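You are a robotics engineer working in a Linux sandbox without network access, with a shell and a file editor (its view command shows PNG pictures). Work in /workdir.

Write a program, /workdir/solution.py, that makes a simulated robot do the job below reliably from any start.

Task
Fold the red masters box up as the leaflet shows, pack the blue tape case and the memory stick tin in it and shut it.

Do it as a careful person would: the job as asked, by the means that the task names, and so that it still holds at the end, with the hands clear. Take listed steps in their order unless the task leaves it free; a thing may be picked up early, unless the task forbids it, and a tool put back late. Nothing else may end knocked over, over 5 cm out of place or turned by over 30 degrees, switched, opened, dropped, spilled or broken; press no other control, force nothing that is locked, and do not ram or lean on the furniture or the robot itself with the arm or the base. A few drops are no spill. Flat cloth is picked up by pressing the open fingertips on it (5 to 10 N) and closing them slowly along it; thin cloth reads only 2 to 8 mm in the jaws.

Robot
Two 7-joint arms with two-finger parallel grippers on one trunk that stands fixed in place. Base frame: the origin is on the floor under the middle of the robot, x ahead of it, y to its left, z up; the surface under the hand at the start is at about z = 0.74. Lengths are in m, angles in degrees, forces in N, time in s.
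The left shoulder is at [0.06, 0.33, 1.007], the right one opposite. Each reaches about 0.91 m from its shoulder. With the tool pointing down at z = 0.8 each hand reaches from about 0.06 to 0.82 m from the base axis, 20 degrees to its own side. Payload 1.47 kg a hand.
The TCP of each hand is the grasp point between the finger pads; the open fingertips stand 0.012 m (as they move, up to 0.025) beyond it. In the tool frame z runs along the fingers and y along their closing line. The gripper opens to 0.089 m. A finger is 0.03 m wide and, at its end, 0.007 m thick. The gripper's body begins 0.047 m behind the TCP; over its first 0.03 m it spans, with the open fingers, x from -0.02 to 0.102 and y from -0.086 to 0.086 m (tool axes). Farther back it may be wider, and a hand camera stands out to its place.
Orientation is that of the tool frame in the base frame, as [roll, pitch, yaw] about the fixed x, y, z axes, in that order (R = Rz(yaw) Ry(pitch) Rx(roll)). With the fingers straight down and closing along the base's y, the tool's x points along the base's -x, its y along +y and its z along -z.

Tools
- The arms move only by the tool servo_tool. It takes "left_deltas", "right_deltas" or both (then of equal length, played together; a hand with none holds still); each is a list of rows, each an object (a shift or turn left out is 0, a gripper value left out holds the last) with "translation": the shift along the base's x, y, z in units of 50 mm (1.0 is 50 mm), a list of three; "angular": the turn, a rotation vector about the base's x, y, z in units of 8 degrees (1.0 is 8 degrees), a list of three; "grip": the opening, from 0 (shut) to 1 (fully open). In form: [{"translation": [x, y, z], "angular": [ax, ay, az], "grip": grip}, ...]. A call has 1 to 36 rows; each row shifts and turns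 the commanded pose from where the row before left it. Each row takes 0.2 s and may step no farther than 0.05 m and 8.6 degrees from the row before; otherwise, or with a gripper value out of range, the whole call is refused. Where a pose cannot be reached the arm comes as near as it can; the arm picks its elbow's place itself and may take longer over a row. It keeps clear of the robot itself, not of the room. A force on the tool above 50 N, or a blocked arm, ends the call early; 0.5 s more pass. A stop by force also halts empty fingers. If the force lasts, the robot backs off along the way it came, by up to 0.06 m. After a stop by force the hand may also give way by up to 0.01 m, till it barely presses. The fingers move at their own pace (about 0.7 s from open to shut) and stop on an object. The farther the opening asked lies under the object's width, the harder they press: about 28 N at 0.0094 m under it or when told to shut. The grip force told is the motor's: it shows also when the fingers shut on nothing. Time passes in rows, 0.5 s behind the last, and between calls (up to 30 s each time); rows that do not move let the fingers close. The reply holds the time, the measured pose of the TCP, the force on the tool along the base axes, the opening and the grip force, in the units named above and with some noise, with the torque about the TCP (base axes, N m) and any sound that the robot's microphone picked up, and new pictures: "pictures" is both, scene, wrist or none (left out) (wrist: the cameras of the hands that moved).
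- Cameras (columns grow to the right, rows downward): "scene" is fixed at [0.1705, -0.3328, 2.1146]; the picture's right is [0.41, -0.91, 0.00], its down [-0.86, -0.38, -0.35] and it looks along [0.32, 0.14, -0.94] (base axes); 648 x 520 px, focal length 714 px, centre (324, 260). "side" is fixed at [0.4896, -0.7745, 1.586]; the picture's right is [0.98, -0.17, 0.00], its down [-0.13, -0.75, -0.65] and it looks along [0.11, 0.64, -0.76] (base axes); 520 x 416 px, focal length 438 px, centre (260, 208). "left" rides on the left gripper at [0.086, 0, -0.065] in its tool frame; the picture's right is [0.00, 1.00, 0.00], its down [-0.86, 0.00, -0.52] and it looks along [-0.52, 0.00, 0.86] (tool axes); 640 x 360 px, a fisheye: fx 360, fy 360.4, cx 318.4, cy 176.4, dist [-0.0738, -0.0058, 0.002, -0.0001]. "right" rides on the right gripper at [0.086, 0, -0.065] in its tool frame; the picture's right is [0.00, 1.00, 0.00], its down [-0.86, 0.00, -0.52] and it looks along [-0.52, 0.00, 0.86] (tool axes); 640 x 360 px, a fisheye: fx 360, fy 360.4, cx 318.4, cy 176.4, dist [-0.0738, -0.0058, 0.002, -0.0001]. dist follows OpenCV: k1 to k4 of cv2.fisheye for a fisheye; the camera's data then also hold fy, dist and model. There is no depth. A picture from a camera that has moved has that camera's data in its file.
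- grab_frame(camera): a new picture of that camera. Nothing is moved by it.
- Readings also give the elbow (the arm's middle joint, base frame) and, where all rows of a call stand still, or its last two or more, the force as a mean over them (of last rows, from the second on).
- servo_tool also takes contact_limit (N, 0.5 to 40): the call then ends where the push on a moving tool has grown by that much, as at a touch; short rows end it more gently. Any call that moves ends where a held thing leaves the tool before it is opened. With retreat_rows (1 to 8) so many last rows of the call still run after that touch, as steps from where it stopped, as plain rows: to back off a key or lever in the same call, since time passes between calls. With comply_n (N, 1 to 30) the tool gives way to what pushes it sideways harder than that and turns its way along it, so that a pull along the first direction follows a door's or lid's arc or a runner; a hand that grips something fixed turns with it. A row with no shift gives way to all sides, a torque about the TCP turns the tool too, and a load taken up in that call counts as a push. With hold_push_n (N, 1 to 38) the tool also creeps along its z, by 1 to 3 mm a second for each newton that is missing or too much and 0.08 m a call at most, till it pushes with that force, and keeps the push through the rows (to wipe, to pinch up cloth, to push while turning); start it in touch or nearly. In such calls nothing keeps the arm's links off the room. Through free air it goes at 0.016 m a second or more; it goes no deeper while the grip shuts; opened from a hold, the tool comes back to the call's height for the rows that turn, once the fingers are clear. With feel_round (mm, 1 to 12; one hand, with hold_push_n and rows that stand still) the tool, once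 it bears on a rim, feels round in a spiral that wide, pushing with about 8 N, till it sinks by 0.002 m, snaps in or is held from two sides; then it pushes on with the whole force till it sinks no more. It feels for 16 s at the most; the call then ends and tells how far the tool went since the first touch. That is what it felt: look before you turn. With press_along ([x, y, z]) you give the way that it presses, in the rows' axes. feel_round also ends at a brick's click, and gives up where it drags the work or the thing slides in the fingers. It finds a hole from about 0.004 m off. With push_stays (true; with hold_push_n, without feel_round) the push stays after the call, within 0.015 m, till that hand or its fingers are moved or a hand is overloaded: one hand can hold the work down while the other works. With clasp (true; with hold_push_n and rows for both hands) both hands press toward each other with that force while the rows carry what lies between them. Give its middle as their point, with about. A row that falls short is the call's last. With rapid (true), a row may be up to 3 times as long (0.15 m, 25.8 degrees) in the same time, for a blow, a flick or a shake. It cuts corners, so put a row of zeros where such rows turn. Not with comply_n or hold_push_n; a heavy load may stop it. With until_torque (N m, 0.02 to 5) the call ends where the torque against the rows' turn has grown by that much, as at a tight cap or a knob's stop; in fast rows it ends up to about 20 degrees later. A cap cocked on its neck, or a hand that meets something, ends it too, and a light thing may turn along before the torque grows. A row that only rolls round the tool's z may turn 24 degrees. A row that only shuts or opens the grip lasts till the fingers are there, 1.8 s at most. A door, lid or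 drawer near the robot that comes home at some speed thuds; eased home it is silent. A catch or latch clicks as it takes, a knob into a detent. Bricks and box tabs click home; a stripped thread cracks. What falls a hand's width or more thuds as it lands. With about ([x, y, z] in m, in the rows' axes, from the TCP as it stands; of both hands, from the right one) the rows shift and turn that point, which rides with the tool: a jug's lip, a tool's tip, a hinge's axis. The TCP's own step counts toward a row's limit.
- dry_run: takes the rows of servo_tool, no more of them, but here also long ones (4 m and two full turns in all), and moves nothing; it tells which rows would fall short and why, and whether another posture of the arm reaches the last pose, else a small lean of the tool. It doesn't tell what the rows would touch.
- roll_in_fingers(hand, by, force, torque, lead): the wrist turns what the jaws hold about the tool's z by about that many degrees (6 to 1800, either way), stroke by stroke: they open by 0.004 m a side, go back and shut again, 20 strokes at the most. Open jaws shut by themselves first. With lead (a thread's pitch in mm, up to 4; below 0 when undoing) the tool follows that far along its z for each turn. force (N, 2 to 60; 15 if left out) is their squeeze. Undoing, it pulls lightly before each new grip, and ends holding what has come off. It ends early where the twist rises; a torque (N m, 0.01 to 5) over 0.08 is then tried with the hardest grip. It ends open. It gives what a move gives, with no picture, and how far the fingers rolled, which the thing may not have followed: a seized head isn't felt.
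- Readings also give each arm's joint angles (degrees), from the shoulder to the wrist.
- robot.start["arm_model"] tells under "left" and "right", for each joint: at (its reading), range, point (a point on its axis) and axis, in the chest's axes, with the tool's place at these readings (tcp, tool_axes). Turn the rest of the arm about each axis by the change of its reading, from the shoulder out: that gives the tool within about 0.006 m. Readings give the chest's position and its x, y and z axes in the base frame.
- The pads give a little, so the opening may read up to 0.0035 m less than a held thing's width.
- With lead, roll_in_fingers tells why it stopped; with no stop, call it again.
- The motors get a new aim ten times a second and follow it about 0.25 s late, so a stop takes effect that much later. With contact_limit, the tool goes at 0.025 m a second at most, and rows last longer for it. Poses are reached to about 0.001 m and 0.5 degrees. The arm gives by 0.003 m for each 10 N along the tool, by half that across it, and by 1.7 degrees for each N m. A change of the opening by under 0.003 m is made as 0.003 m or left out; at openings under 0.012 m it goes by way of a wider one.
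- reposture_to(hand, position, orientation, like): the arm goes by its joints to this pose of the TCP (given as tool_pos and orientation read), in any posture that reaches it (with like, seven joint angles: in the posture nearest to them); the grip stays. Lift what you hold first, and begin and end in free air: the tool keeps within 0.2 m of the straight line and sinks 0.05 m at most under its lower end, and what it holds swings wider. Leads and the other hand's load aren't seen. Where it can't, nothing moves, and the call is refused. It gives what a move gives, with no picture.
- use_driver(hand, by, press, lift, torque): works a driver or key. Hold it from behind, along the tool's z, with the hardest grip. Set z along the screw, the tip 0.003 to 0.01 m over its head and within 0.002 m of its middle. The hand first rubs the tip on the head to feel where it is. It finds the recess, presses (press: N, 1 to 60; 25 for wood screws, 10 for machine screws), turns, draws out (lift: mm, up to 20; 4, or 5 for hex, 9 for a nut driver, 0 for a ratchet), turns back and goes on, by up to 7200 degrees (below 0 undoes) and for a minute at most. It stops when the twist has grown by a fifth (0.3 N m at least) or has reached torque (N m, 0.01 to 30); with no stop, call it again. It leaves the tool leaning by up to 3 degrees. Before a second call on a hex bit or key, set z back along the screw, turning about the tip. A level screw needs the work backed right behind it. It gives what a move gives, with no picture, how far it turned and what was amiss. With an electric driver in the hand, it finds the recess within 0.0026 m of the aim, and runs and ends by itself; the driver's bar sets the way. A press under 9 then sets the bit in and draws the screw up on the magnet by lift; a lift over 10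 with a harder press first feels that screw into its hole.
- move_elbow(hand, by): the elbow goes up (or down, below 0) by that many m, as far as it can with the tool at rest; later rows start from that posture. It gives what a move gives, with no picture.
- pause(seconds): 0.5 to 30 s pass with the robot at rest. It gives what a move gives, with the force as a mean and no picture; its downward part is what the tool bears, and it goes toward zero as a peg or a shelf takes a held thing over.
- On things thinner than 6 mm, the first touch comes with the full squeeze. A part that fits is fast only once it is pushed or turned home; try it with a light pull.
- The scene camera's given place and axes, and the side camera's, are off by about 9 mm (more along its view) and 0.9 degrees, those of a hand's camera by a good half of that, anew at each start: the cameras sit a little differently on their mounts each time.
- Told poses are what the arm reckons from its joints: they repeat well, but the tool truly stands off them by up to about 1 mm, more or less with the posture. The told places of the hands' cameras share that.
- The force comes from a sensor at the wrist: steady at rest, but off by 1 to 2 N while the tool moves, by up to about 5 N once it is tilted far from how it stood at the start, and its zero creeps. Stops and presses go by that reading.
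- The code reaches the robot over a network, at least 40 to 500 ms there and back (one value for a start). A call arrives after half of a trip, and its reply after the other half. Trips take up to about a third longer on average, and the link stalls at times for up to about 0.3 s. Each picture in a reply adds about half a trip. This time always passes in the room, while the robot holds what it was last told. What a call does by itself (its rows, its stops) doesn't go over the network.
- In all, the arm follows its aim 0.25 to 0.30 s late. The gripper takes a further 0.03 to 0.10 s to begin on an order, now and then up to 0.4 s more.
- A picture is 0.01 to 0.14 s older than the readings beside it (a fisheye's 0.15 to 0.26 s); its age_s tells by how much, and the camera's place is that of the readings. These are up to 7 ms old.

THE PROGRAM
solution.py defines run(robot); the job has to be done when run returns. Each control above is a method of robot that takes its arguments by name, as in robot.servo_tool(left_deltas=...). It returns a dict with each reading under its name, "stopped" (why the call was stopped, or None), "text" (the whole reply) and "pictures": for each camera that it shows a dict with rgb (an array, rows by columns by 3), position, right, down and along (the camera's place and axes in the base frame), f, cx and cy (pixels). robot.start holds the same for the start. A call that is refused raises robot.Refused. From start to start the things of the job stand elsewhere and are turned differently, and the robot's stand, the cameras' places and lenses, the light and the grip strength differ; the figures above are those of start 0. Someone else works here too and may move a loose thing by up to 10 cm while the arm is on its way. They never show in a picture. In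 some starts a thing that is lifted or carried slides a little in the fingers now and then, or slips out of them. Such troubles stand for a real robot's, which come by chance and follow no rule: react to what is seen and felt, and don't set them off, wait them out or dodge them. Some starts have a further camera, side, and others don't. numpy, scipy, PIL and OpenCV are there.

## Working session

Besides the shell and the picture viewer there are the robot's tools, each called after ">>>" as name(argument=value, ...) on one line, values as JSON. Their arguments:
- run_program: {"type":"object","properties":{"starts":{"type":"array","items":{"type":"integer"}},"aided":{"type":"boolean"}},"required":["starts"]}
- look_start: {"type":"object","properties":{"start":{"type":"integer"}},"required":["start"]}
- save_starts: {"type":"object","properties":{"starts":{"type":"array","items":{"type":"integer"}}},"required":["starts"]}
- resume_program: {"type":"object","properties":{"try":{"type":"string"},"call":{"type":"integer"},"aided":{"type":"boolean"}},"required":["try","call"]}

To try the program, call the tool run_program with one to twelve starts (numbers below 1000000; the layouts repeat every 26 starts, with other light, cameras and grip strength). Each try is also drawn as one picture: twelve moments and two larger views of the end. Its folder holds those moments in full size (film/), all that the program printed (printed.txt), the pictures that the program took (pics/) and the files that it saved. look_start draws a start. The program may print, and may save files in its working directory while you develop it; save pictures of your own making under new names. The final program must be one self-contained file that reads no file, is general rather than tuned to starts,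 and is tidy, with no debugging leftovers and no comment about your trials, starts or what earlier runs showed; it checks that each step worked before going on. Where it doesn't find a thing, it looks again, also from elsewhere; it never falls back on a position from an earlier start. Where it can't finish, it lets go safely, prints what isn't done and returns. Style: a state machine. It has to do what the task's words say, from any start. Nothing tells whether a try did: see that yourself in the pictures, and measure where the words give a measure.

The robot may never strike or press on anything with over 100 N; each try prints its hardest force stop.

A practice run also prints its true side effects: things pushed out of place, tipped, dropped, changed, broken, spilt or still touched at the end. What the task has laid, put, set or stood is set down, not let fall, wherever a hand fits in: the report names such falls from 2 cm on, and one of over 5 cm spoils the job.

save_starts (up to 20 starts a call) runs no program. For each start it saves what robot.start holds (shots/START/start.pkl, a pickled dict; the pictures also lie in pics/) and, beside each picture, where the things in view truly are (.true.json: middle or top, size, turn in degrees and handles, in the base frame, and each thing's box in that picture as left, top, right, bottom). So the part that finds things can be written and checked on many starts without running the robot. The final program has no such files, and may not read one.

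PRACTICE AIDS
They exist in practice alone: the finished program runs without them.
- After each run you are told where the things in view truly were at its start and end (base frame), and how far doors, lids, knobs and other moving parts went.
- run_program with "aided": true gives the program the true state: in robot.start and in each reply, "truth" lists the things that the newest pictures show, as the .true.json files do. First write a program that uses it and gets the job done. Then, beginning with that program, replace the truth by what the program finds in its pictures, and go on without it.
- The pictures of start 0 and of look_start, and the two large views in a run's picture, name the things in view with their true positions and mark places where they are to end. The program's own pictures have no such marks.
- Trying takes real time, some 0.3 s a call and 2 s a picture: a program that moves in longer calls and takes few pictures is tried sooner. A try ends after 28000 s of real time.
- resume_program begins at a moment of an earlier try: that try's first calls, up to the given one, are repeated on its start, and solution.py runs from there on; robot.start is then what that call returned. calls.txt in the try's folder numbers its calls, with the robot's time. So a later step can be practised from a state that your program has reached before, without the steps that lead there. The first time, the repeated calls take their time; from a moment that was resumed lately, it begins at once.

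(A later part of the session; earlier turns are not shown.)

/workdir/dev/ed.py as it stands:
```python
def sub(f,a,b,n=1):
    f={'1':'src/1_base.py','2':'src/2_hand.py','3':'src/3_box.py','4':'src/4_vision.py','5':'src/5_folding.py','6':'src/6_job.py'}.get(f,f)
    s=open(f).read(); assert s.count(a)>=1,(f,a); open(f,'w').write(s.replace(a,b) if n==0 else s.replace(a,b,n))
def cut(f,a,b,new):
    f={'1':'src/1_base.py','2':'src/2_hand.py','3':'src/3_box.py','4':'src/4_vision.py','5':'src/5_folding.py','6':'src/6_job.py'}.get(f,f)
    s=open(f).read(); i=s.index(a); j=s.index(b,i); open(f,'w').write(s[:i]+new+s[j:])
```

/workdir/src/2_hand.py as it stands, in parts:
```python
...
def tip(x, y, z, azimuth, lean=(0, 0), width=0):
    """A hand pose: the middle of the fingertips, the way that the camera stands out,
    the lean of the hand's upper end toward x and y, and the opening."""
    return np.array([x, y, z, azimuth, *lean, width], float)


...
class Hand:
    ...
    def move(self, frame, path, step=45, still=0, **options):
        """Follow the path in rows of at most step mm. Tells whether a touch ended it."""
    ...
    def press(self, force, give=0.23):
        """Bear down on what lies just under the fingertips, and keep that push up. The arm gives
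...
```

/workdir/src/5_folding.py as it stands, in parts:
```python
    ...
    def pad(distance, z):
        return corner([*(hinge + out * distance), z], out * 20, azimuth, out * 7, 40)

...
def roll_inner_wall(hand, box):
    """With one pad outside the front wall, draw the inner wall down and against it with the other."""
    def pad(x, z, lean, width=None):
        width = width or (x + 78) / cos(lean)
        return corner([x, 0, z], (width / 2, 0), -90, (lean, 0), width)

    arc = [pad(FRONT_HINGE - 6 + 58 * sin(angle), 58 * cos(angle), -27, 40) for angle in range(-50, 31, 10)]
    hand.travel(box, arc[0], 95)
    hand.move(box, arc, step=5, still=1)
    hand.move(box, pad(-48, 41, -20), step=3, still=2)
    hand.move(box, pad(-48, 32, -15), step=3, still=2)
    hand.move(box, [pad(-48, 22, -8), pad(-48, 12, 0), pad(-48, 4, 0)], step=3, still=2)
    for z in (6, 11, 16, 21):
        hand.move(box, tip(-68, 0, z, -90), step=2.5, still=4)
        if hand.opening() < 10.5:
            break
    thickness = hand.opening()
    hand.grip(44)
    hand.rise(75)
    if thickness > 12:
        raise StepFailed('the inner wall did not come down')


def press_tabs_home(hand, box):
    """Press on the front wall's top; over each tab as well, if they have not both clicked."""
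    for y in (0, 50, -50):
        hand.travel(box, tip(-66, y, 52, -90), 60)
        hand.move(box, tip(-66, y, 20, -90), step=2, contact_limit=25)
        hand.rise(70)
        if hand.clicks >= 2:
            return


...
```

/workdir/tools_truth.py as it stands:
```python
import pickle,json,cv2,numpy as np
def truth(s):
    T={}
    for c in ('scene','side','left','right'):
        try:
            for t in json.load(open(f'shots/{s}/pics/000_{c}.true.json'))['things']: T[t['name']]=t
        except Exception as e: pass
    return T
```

>>> resume_program(try="079_start11", call=274, aided=true)

```text
start 11: the program ran to its end; ended at 801 s after 20 calls; force stops 1, the hardest at 50 N; side effects: mb box is still touched; picture: runs/082_start11/film.png
truly, at the start (base frame, m): red masters box middle [0.513, 0.043, 0.741], turned -83.0 degrees; blue tape case middle [0.49, 0.216, 0.748], turned -89.0 degrees; red masters box inside top [0.515, 0.043, 0.743], turned -83.0 degrees; memory stick tin middle [0.422, -0.181, 0.748], turned 2.0 degrees; red masters box left side middle [0.5, 0.153, 0.741], turned to 0.0 degrees (shut 90.0, open 0.0); red masters box left front ear middle [0.409, 0.142, 0.741], turned to 0.0 degrees (shut 90.0, open 0.0); red masters box left back ear middle [0.59, 0.163, 0.741], turned to 0.0 degrees (shut 90.0, open 0.0); red masters box right front ear middle [0.435, -0.077, 0.741], turned to 0.0 degrees (shut 90.0, open 0.0); red masters box right side middle [0.526, -0.067, 0.741], turned to 0.0 degrees (shut 90.0, open 0.0); red masters box left lid wing middle [0.679, 0.164, 0.741], turned to 0.0 degrees (shut 90.0, open 0.0); red masters box front wall middle [0.423, 0.032, 0.741], turned to -0.0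 degrees (shut 90.0, open 0.0); red masters box wall top middle [0.401, 0.03, 0.741], turned to 0.0 degrees (shut 90.0, open 0.0); red masters box inner wall middle [0.379, 0.027, 0.741], turned to 0.0 degrees (shut 90.0, open 0.0); red masters box back wall middle [0.604, 0.054, 0.741], turned to 0.0 degrees (shut 90.0, open 0.0); red masters box right back ear middle [0.616, -0.056, 0.741], turned to 0.0 degrees (shut 90.0, open 0.0); red masters box lid middle [0.688, 0.064, 0.741], turned to 0.0 degrees (shut 90.0, open 0.0)
truly, at the end (base frame, m): red masters box middle [0.511, -0.028, 0.741], turned 0.0 degrees; blue tape case middle [0.523, 0.439, 0.748], turned 180.0 degrees; red masters box inside top [0.511, -0.026, 0.743], turned 0.0 degrees; memory stick tin middle [0.499, -0.326, 0.748], turned -90.0 degrees; red masters box back wall middle [0.512, 0.063, 0.741], turned to 0.0 degrees (shut 90.0, open 0.0); red masters box wall top middle [0.511, -0.097, 0.78], turned to 85.4 degrees (shut 90.0, open 0.0); red masters box left back ear middle [0.442, 0.044, 0.761], turned to 81.5 degrees (shut 90.0, open 0.0); red masters box inner wall middle [0.511, -0.093, 0.761], turned to 93.5 degrees (shut 90.0, open 0.0); red masters box front wall middle [0.511, -0.1, 0.761], turned to 89.2 degrees (shut 90.0, open 0.0); red masters box right back ear middle [0.582, 0.043, 0.761], turned to 81.4 degrees (shut 90.0, open 0.0); red masters box right front ear middle [0.579, -0.097, 0.761], turned to 89.5 degrees (shut 90.0, open 0.0); red masters box left front ear middle [0.442, -0.096, 0.761], turned to 89.5 degrees (shut 90.0, open 0.0); red masters box left side middle [0.419, -0.027, 0.761], turned to 88.6 degrees (shut 90.0, open 0.0); red masters box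 right side middle [0.603, -0.029, 0.761], turned to 88.6 degrees (shut 90.0, open 0.0); red masters box lid middle [0.513, 0.148, 0.742], turned to -0.0 degrees (shut 90.0, open 0.0); red masters box left lid wing middle [0.412, 0.152, 0.742], turned to 0.0 degrees (shut 90.0, open 0.0)
truly, parts that move: red masters box left side turns from 90 (shut) to 0 (open) degrees: 0 at the start, 0 to 88.8 on the way, 88.6 at the end; red masters box left front ear turns from 90 (shut) to 0 (open) degrees: 0 at the start, 0 to 114.9 on the way, 89.5 at the end; red masters box left back ear turns from 90 (shut) to 0 (open) degrees: 0 at the start, 0 to 81.6 on the way, 81.5 at the end; red masters box right front ear turns from 90 (shut) to 0 (open) degrees: 0 at the start, 0 to 115.2 on the way, 89.5 at the end; red masters box right side turns from 90 (shut) to 0 (open) degrees: 0 at the start, 0 to 88.8 on the way, 88.6 at the end; red masters box left lid wing turns from 90 (shut) to 0 (open) degrees: 0 at the start, 0 to 0 on the way, 0 at the end; red masters box front wall turns from 90 (shut) to 0 (open) degrees: -0 at the start, -0 to 92.1 on the way, 89.2 at the end; red masters box wall top turns from 90 (shut) to 0 (open) degrees: 0 at the start, 0 to 89.9 on the way, 85.4 at the end
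```

```bash
cd /workdir; ./L 170
```

```text
/workdir/runs/082_start11
LS=86 RS=85 LF=84 RF=83 LB=82 RB=81 FW=51 WT=59 IW=36
     roll_i 278 aim [-66.3   0.   41.1] at [-66.3  -1.5  43.7] w40.9 F [-3.  -0.   3.4]  LS=85 RS=84 LF=88 RF=87 FW=78 WT=61
     roll_i 280 aim [-63.    0.   35.5] at [-63.1  -1.5  38.5] w33.1 F [-3.9  0.8  4.6]  LF=94 RF=96 FW=91 WT=58
     roll_i 282 aim [-63.   0.  28.] at [-62.2  -1.9  31.6] w31.7 F [-5.4  1.8  7.9]  RS=85 LF=89 RF=89 FW=84 WT=70 IW=48
     roll_i 285 aim [-63.   0.   4.] at [-62.6  -0.3   3.6] w31.1 F [2.4 1.  1.6]  LS=89 RS=89 FW=88 WT=90 IW=62
     roll_i 287 aim [-68.   0.   6.] at [-68.9  -0.5   4.1] w9.2 F [1.9 0.6 0.4]  RS=88 RF=90 FW=90 WT=72 IW=108
   ! 291 heard: click, click
     press_ 292 aim [-66.   0.  20.] at [-66.1  -0.2  42. ] w0.0 F [-1.1  1.5  3.5] touch WT=85 IW=94
END LS=89 RS=89 LF=90 RF=90 LB=82 RB=81 FW=89 WT=85 IW=94 BW=0 LID=-0 LW=0
calls 294 t 800.4
```

```bash
cd /workdir; python3 - <<'E'
import sys; sys.path.insert(0,'dev')
from ed import *
sub('5',"""        hand.move(box, tip(-66, y, 20, -90), step=2, contact_limit=25)
""","""        hand.move(box, tip(-66, y, 20, -90), step=2, contact_limit=8)
        hand.press(30)
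""")
sub('5',"""    hand.move(box, pad(-48, 41, -20), step=3, still=2)
    hand.move(box, pad(-48, 32, -15), step=3, still=2)
    hand.move(box, [pad(-48, 22, -8), pad(-48, 12, 0), pad(-48, 4, 0)], step=3, still=2)
""","""    for z, lean in ((41, -20), (32, -15), (22, -8), (12, 0), (4, 0)):
        hand.move(box, pad(-48, z, lean), step=3, still=2)
""")
E
echo "AFTER={'overfold','raise_front','crease_wall_top','roll_inner_wall','press_tabs_home','raise_lid','tuck_lid'}; PEEK={'lower_lid'}; TRACE={'lift_edge','tuck_lid','roll_inner_wall'}; MAXV=4" > dev/c.py
./B; python3 dev/mock.py 12 | tail -2 | rev | cut -c1-100 | rev; ./B dev/dbg.py dev/c.py
```

```text
bash: rev: command not found
bash: rev: command not found
Traceback (most recent call last):
  File "/workdir/dev/mock.py", line 86, in <module>
    S.run(Robot()); print({k:(round(f.x),round(f.y),round(f.yaw)) for k,f in W.items()})
    ~~~~~^^^^^^^^^
  File "/workdir/solution.py", line 1279, in run
    done = getattr(job, STATES[state])()
  File "/workdir/dev/mock.py", line 84, in g
    return f(self)
  File "/workdir/solution.py", line 1210, in fold_front
    roll_inner_wall(worker, self.box)
    ~~~~~~~~~~~~~~~^^^^^^^^^^^^^^^^^^
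  File "/workdir/dev/mock.py", line 66, in g
    f(*a)
    ~^^^^
  File "/workdir/solution.py", line 783, in roll_inner_wall
    hand.travel(box, arc[0], 95)
    ~~~~~~~~~~~^^^^^^^^^^^^^^^^^
  File "/workdir/solution.py", line 224, in travel
    here = self.aimed(frame)
  File "/workdir/solution.py", line 148, in aimed
    return self._pose_of(frame, *self.aim, self.width)
           ~~~~~~~~~~~~~^^^^^^^^^^^^^^^^^^^^^^^^^^^^^^
  File "/workdir/solution.py", line 155, in _pose_of
    middle = frame.to_local(tcp + turn.apply([0, 0, finger_reach(width)]))
             ^^^^^^^^^^^^^^
AttributeError: 'NoneType' object has no attribute 'to_local'
```

>>> run_program(starts=[12,14,15,16,17,18], aided=true)

```text
start 12: the program ran to its end; ended at 335 s after 136 calls; force stops 0; side effects: none; picture: runs/083_start12/film.png
truly, at the start (base frame, m): red masters box middle [0.571, 0.0, 0.741], turned -69.0 degrees; blue tape case middle [0.472, 0.216, 0.748], turned -92.0 degrees; red masters box inside top [0.573, 0.001, 0.743], turned -69.0 degrees; memory stick tin middle [0.512, -0.231, 0.748], turned -163.0 degrees; red masters box right front ear middle [0.525, -0.136, 0.741], turned to 0.0 degrees (shut 90.0, open 0.0); red masters box left front ear middle [0.446, 0.07, 0.741], turned to 0.0 degrees (shut 90.0, open 0.0); red masters box left side middle [0.531, 0.103, 0.741], turned to 0.0 degrees (shut 90.0, open 0.0); red masters box inner wall middle [0.445, -0.048, 0.741], turned to 0.0 degrees (shut 90.0, open 0.0); red masters box wall top middle [0.465, -0.04, 0.741], turned to 0.0 degrees (shut 90.0, open 0.0); red masters box front wall middle [0.486, -0.032, 0.741], turned to -0.0 degrees (shut 90.0, open 0.0); red masters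 box right side middle [0.611, -0.103, 0.741], turned to 0.0 degrees (shut 90.0, open 0.0); red masters box left back ear middle [0.616, 0.135, 0.741], turned to 0.0 degrees (shut 90.0, open 0.0); red masters box left lid wing middle [0.702, 0.158, 0.741], turned to 0.0 degrees (shut 90.0, open 0.0); red masters box right back ear middle [0.695, -0.071, 0.741], turned to 0.0 degrees (shut 90.0, open 0.0); red masters box back wall middle [0.656, 0.033, 0.741], turned to 0.0 degrees (shut 90.0, open 0.0)
truly, at the end (base frame, m): red masters box middle [0.571, 0.0, 0.741], turned -69.0 degrees; blue tape case middle [0.518, 0.44, 0.748], turned 180.0 degrees; red masters box inside top [0.573, 0.001, 0.743], turned -69.0 degrees; memory stick tin middle [0.512, -0.231, 0.748], turned -163.0 degrees
truly, parts that move: red masters box right front ear turns from 90 (shut) to 0 (open) degrees: 0 at the start, 0 to 0 on the way, 0 at the end; red masters box left front ear turns from 90 (shut) to 0 (open) degrees: 0 at the start, 0 to 0 on the way, 0 at the end; red masters box left side turns from 90 (shut) to 0 (open) degrees: 0 at the start, 0 to 0 on the way, 0 at the end; red masters box inner wall turns from 90 (shut) to 0 (open) degrees: 0 at the start, 0 to 0 on the way, 0 at the end; red masters box wall top turns from 90 (shut) to 0 (open) degrees: 0 at the start, 0 to 0 on the way, 0 at the end; red masters box front wall turns from 90 (shut) to 0 (open) degrees: -0 at the start, -0 to -0 on the way, -0 at the end; red masters box right side turns from 90 (shut) to 0 (open) degrees: 0 at the start, 0 to 0 on the way, 0 at the end; red masters box left back ear turns from 90 (shut) to 0 (open) degrees: 0 at the start, 0 to 0 on the way, 0 at the end
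clear_tin_away: the tin does not lie still
clear_tin_away: the tin does not lie still
clear_tin_away: the tin does not lie still
clear_tin_away: the tin does not lie still

start 14: the program ran to its end; ended at 1183 s after 484 calls; force stops 0; side effects: none; picture: runs/083_start14/film.png
truly, at the start (base frame, m): red masters box middle [0.565, -0.07, 0.741], turned -107.0 degrees; blue tape case middle [0.506, 0.198, 0.748], turned -97.0 degrees; red masters box inside top [0.567, -0.07, 0.743], turned -107.0 degrees; memory stick tin middle [0.495, -0.296, 0.748], turned -94.0 degrees; red masters box right side middle [0.532, -0.175, 0.741], turned to 0.0 degrees (shut 90.0, open 0.0); red masters box right back ear middle [0.618, -0.202, 0.741], turned to 0.0 degrees (shut 90.0, open 0.0); red masters box right front ear middle [0.445, -0.148, 0.741], turned to 0.0 degrees (shut 90.0, open 0.0); red masters box right lid wing middle [0.706, -0.22, 0.741], turned to 0.0 degrees (shut 90.0, open 0.0); red masters box back wall middle [0.652, -0.097, 0.741], turned to 0.0 degrees (shut 90.0, open 0.0); red masters box left front ear middle [0.511, 0.063, 0.741], turned to 0.0 degrees (shut 90.0, open 0.0); box leaflet middle [0.769, -0.47, 0.873], turned -83.0 degrees; red masters box front wall middle [0.478, -0.043, 0.741], turned to -0.0 degrees (shut 90.0, open 0.0); red masters box lid middle [0.733, -0.122, 0.741], turned to 0.0 degrees (shut 90.0, open 0.0); red masters box wall top middle [0.457, -0.036, 0.741], turned to 0.0 degrees (shut 90.0, open 0.0); red masters box inner wall middle [0.436, -0.029, 0.741], turned to 0.0 degrees (shut 90.0, open 0.0); red masters box left side middle [0.598, 0.036, 0.741], turned to 0.0 degrees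 (shut 90.0, open 0.0)
truly, at the end (base frame, m): red masters box middle [0.519, -0.023, 0.741], turned -1.0 degrees; blue tape case middle [0.484, -0.011, 0.751], turned -92.0 degrees; red masters box inside top [0.519, -0.021, 0.743], turned -1.0 degrees; memory stick tin middle [0.557, -0.016, 0.751], turned -92.0 degrees; red masters box left front ear middle [0.45, -0.09, 0.761], turned to 89.5 degrees (shut 90.0, open 0.0)
truly, parts that move: red masters box right side turns from 90 (shut) to 0 (open) degrees: 0 at the start, 0 to 144.9 on the way, 89.4 at the end; red masters box right back ear turns from 90 (shut) to 0 (open) degrees: 0 at the start, -25.4 to 146.2 on the way, 89.3 at the end; red masters box right front ear turns from 90 (shut) to 0 (open) degrees: 0 at the start, -25.4 to 138.6 on the way, 89.5 at the end; red masters box right lid wing turns from 90 (shut) to 0 (open) degrees: 0 at the start, 0 to 165.6 on the way, 97.7 at the end; red masters box back wall turns from 90 (shut) to 0 (open) degrees: 0 at the start, -0.2 to 90.7 on the way, 87.5 at the end; red masters box left front ear turns from 90 (shut) to 0 (open) degrees: 0 at the start, -27.1 to 145.3 on the way, 89.5 at the end; red masters box front wall turns from 90 (shut) to 0 (open) degrees: -0 at the start, -0 to 91.5 on the way, 89.2 at the end; red masters box lid turns from 90 (shut) to 0 (open) degrees: 0 at the start, -0.2 to 94.8 on the way, 94.8 at the end
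The box is folded, packed and shut.

start 15: the program ran to its end; ended at 1214 s after 470 calls; force stops 0; side effects: none; picture: runs/083_start15/film.png
truly, at the start (base frame, m): red masters box middle [0.563, 0.002, 0.741], turned -112.0 degrees; blue tape case middle [0.535, 0.215, 0.748], turned -91.0 degrees; red masters box inside top [0.565, 0.002, 0.743], turned -112.0 degrees; memory stick tin middle [0.478, -0.183, 0.748], turned 25.0 degrees; red masters box right front ear middle [0.436, -0.065, 0.741], turned to 0.0 degrees (shut 90.0, open 0.0); red masters box right side middle [0.521, -0.1, 0.741], turned to 0.0 degrees (shut 90.0, open 0.0); red masters box right back ear middle [0.604, -0.134, 0.741], turned to 0.0 degrees (shut 90.0, open 0.0); red masters box front wall middle [0.479, 0.037, 0.741], turned to -0.0 degrees (shut 90.0, open 0.0); red masters box wall top middle [0.459, 0.045, 0.741], turned to 0.0 degrees (shut 90.0, open 0.0); red masters box inner wall middle [0.438, 0.054, 0.741], turned to 0.0 degrees (shut 90.0, open 0.0); red masters box back wall middle [0.647, -0.032, 0.741], turned to 0.0 degrees (shut 90.0, open 0.0); red masters box left front ear middle [0.521, 0.139, 0.741], turned to 0.0 degrees (shut 90.0, open 0.0); red masters box right lid wing middle [0.69, -0.159, 0.741], turned to 0.0 degrees (shut 90.0, open 0.0); red masters box left side middle [0.605, 0.105, 0.741], turned to 0.0 degrees (shut 90.0, open 0.0); red masters box lid middle [0.726, -0.065, 0.741], turned to 0.0 degrees (shut 90.0, open 0.0); red masters box left back ear middle [0.688, 0.07, 0.741], turned to 0.0 degrees (shut 90.0, open 0.0)
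truly, at the end (base frame, m): red masters box middle [0.519, -0.024, 0.741], turned 1.0 degrees; blue tape case middle [0.483, -0.012, 0.751], turned -89.0 degrees; red masters box inside top [0.519, -0.022, 0.743], turned 1.0 degrees; memory stick tin middle [0.559, -0.015, 0.751], turned -89.0 degrees; red masters box left front ear middle [0.452, -0.093, 0.761], turned to 89.5 degrees (shut 90.0, open 0.0)
truly, parts that move: red masters box right front ear turns from 90 (shut) to 0 (open) degrees: 0 at the start, -25 to 145.8 on the way, 89.5 at the end; red masters box right side turns from 90 (shut) to 0 (open) degrees: 0 at the start, 0 to 144.8 on the way, 89.5 at the end; red masters box right back ear turns from 90 (shut) to 0 (open) degrees: 0 at the start, -25 to 146 on the way, 89.3 at the end; red masters box front wall turns from 90 (shut) to 0 (open) degrees: -0 at the start, -0 to 90.7 on the way, 89.2 at the end; red masters box wall top turns from 90 (shut) to 0 (open) degrees: 0 at the start, 0 to 100.3 on the way, 90.1 at the end; red masters box inner wall turns from 90 (shut) to 0 (open) degrees: 0 at the start, -0.7 to 108.4 on the way, 88.9 at the end; red masters box back wall turns from 90 (shut) to 0 (open) degrees: 0 at the start, -0.1 to 90.7 on the way, 87.6 at the end; red masters box left front ear turns from 90 (shut) to 0 (open) degrees: 0 at the start, -28.8 to 140.7 on the way, 89.5 at the end
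The box is folded, packed and shut.

start 16: the program ran to its end; ended at 1138 s after 489 calls; force stops 0; side effects: none; picture: runs/083_start16/film.png
truly, at the start (base frame, m): red masters box middle [0.577, 0.027, 0.741], turned -95.0 degrees; blue tape case middle [0.51, 0.281, 0.748], turned -85.0 degrees; red masters box inside top [0.579, 0.027, 0.743], turned -95.0 degrees; memory stick tin middle [0.53, -0.184, 0.748], turned -98.0 degrees; red masters box left front ear middle [0.496, 0.145, 0.741], turned to 0.0 degrees (shut 90.0, open 0.0); red masters box right front ear middle [0.476, -0.075, 0.741], turned to 0.0 degrees (shut 90.0, open 0.0); red masters box inner wall middle [0.443, 0.039, 0.741], turned to 0.0 degrees (shut 90.0, open 0.0); red masters box wall top middle [0.465, 0.037, 0.741], turned to 0.0 degrees (shut 90.0, open 0.0); red masters box front wall middle [0.487, 0.035, 0.741], turned to -0.0 degrees (shut 90.0, open 0.0); red masters box right side middle [0.567, -0.083, 0.741], turned to 0.0 degrees (shut 90.0, open 0.0); red masters box left side middle [0.587, 0.137, 0.741], turned to 0.0 degrees (shut 90.0, open 0.0); red masters box right back ear middle [0.657, -0.091, 0.741], turned to 0.0 degrees (shut 90.0, open 0.0); red masters box left back ear middle [0.677, 0.129, 0.741], turned to 0.0 degrees (shut 90.0, open 0.0); red masters box back wall middle [0.668, 0.019, 0.741], turned to 0.0 degrees (shut 90.0, open 0.0); red masters box right lid wing middle [0.746, -0.09, 0.741], turned to 0.0 degrees (shut 90.0, open 0.0); red masters box left lid wing middle [0.765, 0.112, 0.741], turned to 0.0 degrees (shut 90.0, open 0.0)
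truly, at the end (base frame, m): red masters box middle [0.52, -0.02, 0.741], turned -1.0 degrees; blue tape case middle [0.484, -0.009, 0.751], turned -92.0 degrees; red masters box inside top [0.52, -0.019, 0.743], turned -1.0 degrees
truly, parts that move: red masters box left front ear turns from 90 (shut) to 0 (open) degrees: 0 at the start, -27.9 to 143.5 on the way, 89.5 at the end; red masters box right front ear turns from 90 (shut) to 0 (open) degrees: 0 at the start, -32.5 to 138 on the way, 89.4 at the end; red masters box inner wall turns from 90 (shut) to 0 (open) degrees: 0 at the start, -0.5 to 108.5 on the way, 90.1 at the end; red masters box wall top turns from 90 (shut) to 0 (open) degrees: 0 at the start, 0 to 99.9 on the way, 88.9 at the end; red masters box front wall turns from 90 (shut) to 0 (open) degrees: -0 at the start, -0 to 90.7 on the way, 89.2 at the end; red masters box right side turns from 90 (shut) to 0 (open) degrees: 0 at the start, 0 to 147.5 on the way, 89 at the end; red masters box left side turns from 90 (shut) to 0 (open) degrees: 0 at the start, 0 to 146.4 on the way, 89 at the end; red masters box right back ear turns from 90 (shut) to 0 (open) degrees: 0 at the start, -32.4 to 146 on the way, 89.2 at the end
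The box is folded, packed and shut.

start 17: the program ran to its end; ended at 1120 s after 477 calls; force stops 0; side effects: none; picture: runs/083_start17/film.png
truly, at the start (base frame, m): red masters box middle [0.521, 0.025, 0.741], turned -79.0 degrees; blue tape case middle [0.449, 0.196, 0.748], turned -87.0 degrees; red masters box inside top [0.523, 0.025, 0.743], turned -79.0 degrees; memory stick tin middle [0.457, -0.346, 0.748], turned -84.0 degrees; red masters box left front ear middle [0.41, 0.116, 0.741], turned to 0.0 degrees (shut 90.0, open 0.0); red masters box left side middle [0.5, 0.134, 0.741], turned to 0.0 degrees (shut 90.0, open 0.0); red masters box right front ear middle [0.452, -0.101, 0.741], turned to 0.0 degrees (shut 90.0, open 0.0); red masters box left back ear middle [0.588, 0.151, 0.741], turned to 0.0 degrees (shut 90.0, open 0.0); red masters box front wall middle [0.432, 0.008, 0.741], turned to -0.0 degrees (shut 90.0, open 0.0); red masters box right side middle [0.542, -0.084, 0.741], turned to 0.0 degrees (shut 90.0, open 0.0); red masters box wall top middle [0.41, 0.003, 0.741], turned to 0.0 degrees (shut 90.0, open 0.0); red masters box inner wall middle [0.388, -0.001, 0.741], turned to 0.0 degrees (shut 90.0, open 0.0); red masters box back wall middle [0.61, 0.042, 0.741], turned to 0.0 degrees (shut 90.0, open 0.0); red masters box left lid wing middle [0.677, 0.159, 0.741], turned to 0.0 degrees (shut 90.0, open 0.0); red masters box right back ear middle [0.63, -0.066, 0.741], turned to 0.0 degrees (shut 90.0, open 0.0); red masters box lid middle [0.694, 0.059, 0.741], turned to 0.0 degrees (shut 90.0, open 0.0)
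truly, at the end (base frame, m): red masters box middle [0.521, -0.022, 0.741], turned -2.0 degrees; blue tape case middle [0.482, -0.009, 0.751], turned -92.0 degrees; red masters box inside top [0.521, -0.021, 0.743], turned -2.0 degrees; memory stick tin middle [0.557, -0.016, 0.751], turned -93.0 degrees
truly, parts that move: red masters box left front ear turns from 90 (shut) to 0 (open) degrees: 0 at the start, -29.6 to 143.4 on the way, 89.5 at the end; red masters box left side turns from 90 (shut) to 0 (open) degrees: 0 at the start, 0 to 146.8 on the way, 89.4 at the end; red masters box right front ear turns from 90 (shut) to 0 (open) degrees: 0 at the start, -42.6 to 134.3 on the way, 89.5 at the end; red masters box left back ear turns from 90 (shut) to 0 (open) degrees: 0 at the start, -29.6 to 146 on the way, 89.2 at the end; red masters box front wall turns from 90 (shut) to 0 (open) degrees: -0 at the start, -0 to 90.7 on the way, 89.2 at the end; red masters box right side turns from 90 (shut) to 0 (open) degrees: 0 at the start, 0 to 149.8 on the way, 89.8 at the end; red masters box wall top turns from 90 (shut) to 0 (open) degrees: 0 at the start, 0 to 99.8 on the way, 91.2 at the end; red masters box inner wall turns from 90 (shut) to 0 (open) degrees: 0 at the start, 0 to 108.1 on the way, 87.7 at the end
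The box is folded, packed and shut.

start 18: the program ran to its end; ended at 1147 s after 464 calls; force stops 0; side effects: none; picture: runs/083_start18/film.png
truly, at the start (base frame, m): red masters box middle [0.546, 0.042, 0.741], turned -95.0 degrees; blue tape case middle [0.494, 0.263, 0.748], turned -93.0 degrees; red masters box inside top [0.548, 0.042, 0.743], turned -95.0 degrees; memory stick tin middle [0.523, -0.217, 0.748], turned -87.0 degrees; red masters box left front ear middle [0.464, 0.159, 0.741], turned to 0.0 degrees (shut 90.0, open 0.0); red masters box left side middle [0.555, 0.152, 0.741], turned to 0.0 degrees (shut 90.0, open 0.0); red masters box front wall middle [0.455, 0.049, 0.741], turned to -0.0 degrees (shut 90.0, open 0.0); red masters box wall top middle [0.433, 0.051, 0.741], turned to 0.0 degrees (shut 90.0, open 0.0); red masters box inner wall middle [0.411, 0.053, 0.741], turned to 0.0 degrees (shut 90.0, open 0.0); red masters box right front ear middle [0.445, -0.061, 0.741], turned to 0.0 degrees (shut 90.0, open 0.0); red masters box left back ear middle [0.645, 0.144, 0.741], turned to 0.0 degrees (shut 90.0, open 0.0); red masters box right side middle [0.537, -0.069, 0.741], turned to 0.0 degrees (shut 90.0, open 0.0); red masters box back wall middle [0.636, 0.034, 0.741], turned to 0.0 degrees (shut 90.0, open 0.0); red masters box right back ear middle [0.626, -0.076, 0.741], turned to 0.0 degrees (shut 90.0, open 0.0); red masters box left lid wing middle [0.732, 0.128, 0.741], turned to 0.0 degrees (shut 90.0, open 0.0); red masters box lid middle [0.722, 0.027, 0.741], turned to 0.0 degrees (shut 90.0, open 0.0)
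truly, at the end (base frame, m): red masters box middle [0.518, -0.021, 0.741], turned 0.0 degrees; blue tape case middle [0.483, -0.012, 0.751], turned -90.0 degrees; red masters box inside top [0.518, -0.019, 0.743], turned 0.0 degrees; memory stick tin middle [0.558, -0.014, 0.751], turned -89.0 degrees; red masters box left front ear middle [0.451, -0.09, 0.761], turned to 89.5 degrees (shut 90.0, open 0.0)
truly, parts that move: red masters box left front ear turns from 90 (shut) to 0 (open) degrees: 0 at the start, -27.9 to 137 on the way, 89.5 at the end; red masters box left side turns from 90 (shut) to 0 (open) degrees: 0 at the start, 0 to 146.2 on the way, 89.1 at the end; red masters box front wall turns from 90 (shut) to 0 (open) degrees: -0 at the start, -0 to 90.7 on the way, 89.2 at the end; red masters box wall top turns from 90 (shut) to 0 (open) degrees: 0 at the start, 0 to 100.7 on the way, 91.1 at the end; red masters box inner wall turns from 90 (shut) to 0 (open) degrees: 0 at the start, -1.1 to 107.6 on the way, 87.8 at the end; red masters box right front ear turns from 90 (shut) to 0 (open) degrees: 0 at the start, -27.9 to 144.5 on the way, 89.5 at the end; red masters box left back ear turns from 90 (shut) to 0 (open) degrees: 0 at the start, -27.9 to 147.3 on the way, 89.2 at the end; red masters box right side turns from 90 (shut) to 0 (open) degrees: 0 at the start, 0 to 146.3 on the way, 89.1 at the end
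The box is folded, packed and shut.
```

```bash
cd /workdir; ./S 083
```

```text
== 083_start12
>> clear_tin_away: the tin does not lie still
>> clear_tin_away: the tin does not lie still
[clear_tin_away2] call 87 t=215
>> clear_tin_away: the tin does not lie still
[clear_tin_away3] call 111 t=275
>> clear_tin_away: the tin does not lie still
[clear_tin_away4] call 135 t=335
END LS=0 RS=0 LF=0 RF=0 LB=0 RB=0 FW=-0 WT=0 IW=0 BW=0 LID=0 LW=0 RW=0 FL=0
calls 136 t 335.0
== 083_start14
[fold_wings_and_flap2] call 404 t=1003
>> The box is folded, packed and shut.
END LS=89 RS=89 LF=90 RF=90 LB=89 RB=89 FW=89 WT=89 IW=90 BW=88 LID=95 LW=93 RW=98 FL=85
calls 484 t 1182.5
== 083_start15
>> The box is folded, packed and shut.
END LS=90 RS=90 LF=90 RF=90 LB=89 RB=89 FW=89 WT=90 IW=89 BW=88 LID=95 LW=90 RW=94 FL=85
calls 470 t 1213.2
== 083_start16
[fold_wings_and_flap2] call 407 t=964
>> The box is folded, packed and shut.
END LS=89 RS=89 LF=90 RF=89 LB=89 RB=89 FW=89 WT=89 IW=90 BW=87 LID=94 LW=93 RW=98 FL=86
calls 489 t 1137.3
== 083_start17
[fold_wings_and_flap2] call 395 t=946
>> The box is folded, packed and shut.
END LS=89 RS=90 LF=90 RF=90 LB=89 RB=89 FW=89 WT=91 IW=88 BW=87 LID=95 LW=93 RW=98 FL=84
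calls 477 t 1119.4
== 083_start18
>> The box is folded, packed and shut.
END LS=89 RS=89 LF=90 RF=90 LB=89 RB=89 FW=89 WT=91 IW=88 BW=87 LID=94 LW=93 RW=95 FL=85
calls 464 t 1147.0
```

```bash
cd /workdir; ls; ls runs | tail -12; cat runs/083_start12/log.txt | tail -40; ls runs/083_start12/pics | head -60
```

```text
B
L
M
R
S
X
dev
pics
runs
shots
solution.py
src
src_v1
start0
tools_truth.py
v
079_start7
079_start8
079_start9
080_start11
081_start11
082_start11
083_start12
083_start14
083_start15
083_start16
083_start17
083_start18
  fit survey 22 err [0.6 0.5] 0.8 1503 1.00 | 
[clear_tape_away] call 22 t=60
  item tape case 25 472,220,90 true [472. 216.   8.] -92 tilt 0
[clear_tape_away1] call 34 t=82
  item tape case 36 518,439,0 true [518. 440.   8.] 180 tilt 0
[clear_tin_away] call 36 t=86
  item tin 41 514,-229,18 true [ 512. -231.    8.] -163 tilt 0
  item tin 45 514,-229,18 true [ 512. -231.    8.] -163 tilt 0
  item tin 49 514,-229,18 true [ 512. -231.    8.] -163 tilt 0
  item tin 53 514,-229,18 true [ 512. -231.    8.] -163 tilt 0
  item tin 57 514,-229,18 true [ 512. -231.    8.] -163 tilt 0
  item tin 61 514,-229,18 true [ 512. -231.    8.] -163 tilt 0
>> clear_tin_away: the tin does not lie still
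[clear_tin_away1] call 63 t=154
  item tin 65 514,-229,18 true [ 512. -231.    8.] -163 tilt 0
  item tin 69 514,-229,18 true [ 512. -231.    8.] -163 tilt 0
  item tin 73 514,-229,18 true [ 512. -231.    8.] -163 tilt 0
  item tin 77 514,-229,18 true [ 512. -231.    8.] -163 tilt 0
  item tin 81 514,-229,18 true [ 512. -231.    8.] -163 tilt 0
  item tin 85 514,-229,18 true [ 512. -231.    8.] -163 tilt 0
>> clear_tin_away: the tin does not lie still
[clear_tin_away2] call 87 t=215
  item tin 89 514,-229,18 true [ 512. -231.    8.] -163 tilt 0
  item tin 93 514,-229,18 true [ 512. -231.    8.] -163 tilt 0
  item tin 97 514,-229,18 true [ 512. -231.    8.] -163 tilt 0
  item tin 101 514,-229,18 true [ 512. -231.    8.] -163 tilt 0
  item tin 105 514,-229,18 true [ 512. -231.    8.] -163 tilt 0
  item tin 109 514,-229,18 true [ 512. -231.    8.] -163 tilt 0
>> clear_tin_away: the tin does not lie still
[clear_tin_away3] call 111 t=275
  item tin 113 514,-230,18 true [ 512. -231.    8.] -163 tilt 0
  item tin 117 514,-229,18 true [ 512. -231.    8.] -163 tilt 0
  item tin 121 514,-229,18 true [ 512. -231.    8.] -163 tilt 0
  item tin 125 514,-229,18 true [ 512. -231.    8.] -163 tilt 0
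  item tin 129 514,-229,18 true [ 512. -231.    8.] -163 tilt 0
  item tin 133 514,-229,18 true [ 512. -231.    8.] -163 tilt 0
>> clear_tin_away: the tin does not lie still
[clear_tin_away4] call 135 t=335
END LS=0 RS=0 LF=0 RF=0 LB=0 RB=0 FW=-0 WT=0 IW=0 BW=0 LID=0 LW=0 RW=0 FL=0
calls 136 t 335.0
000_left.json
000_left.png
000_right.json
000_right.png
000_scene.json
000_scene.png
000_side.json
000_side.png
007_scene.json
007_scene.png
009_right.json
009_right.png
013_right.json
013_right.png
019_left.json
019_left.png
023_left.json
023_left.png
025_left.json
025_left.png
030_scene.json
030_scene.png
033_left.json
033_left.png
035_left.json
035_left.png
047_left.json
047_left.png
051_scene.json
051_scene.png
054_right.json
054_right.png
057_right.json
057_right.png
059_right.json
059_right.png
062_right.json
062_right.png
064_right.json
064_right.png
067_right.json
067_right.png
069_right.json
069_right.png
072_right.json
072_right.png
074_right.json
074_right.png
077_right.json
077_right.png
079_right.json
079_right.png
084_right.json
084_right.png
087_right.json
087_right.png
089_right.json
089_right.png
092_right.json
092_right.png
```

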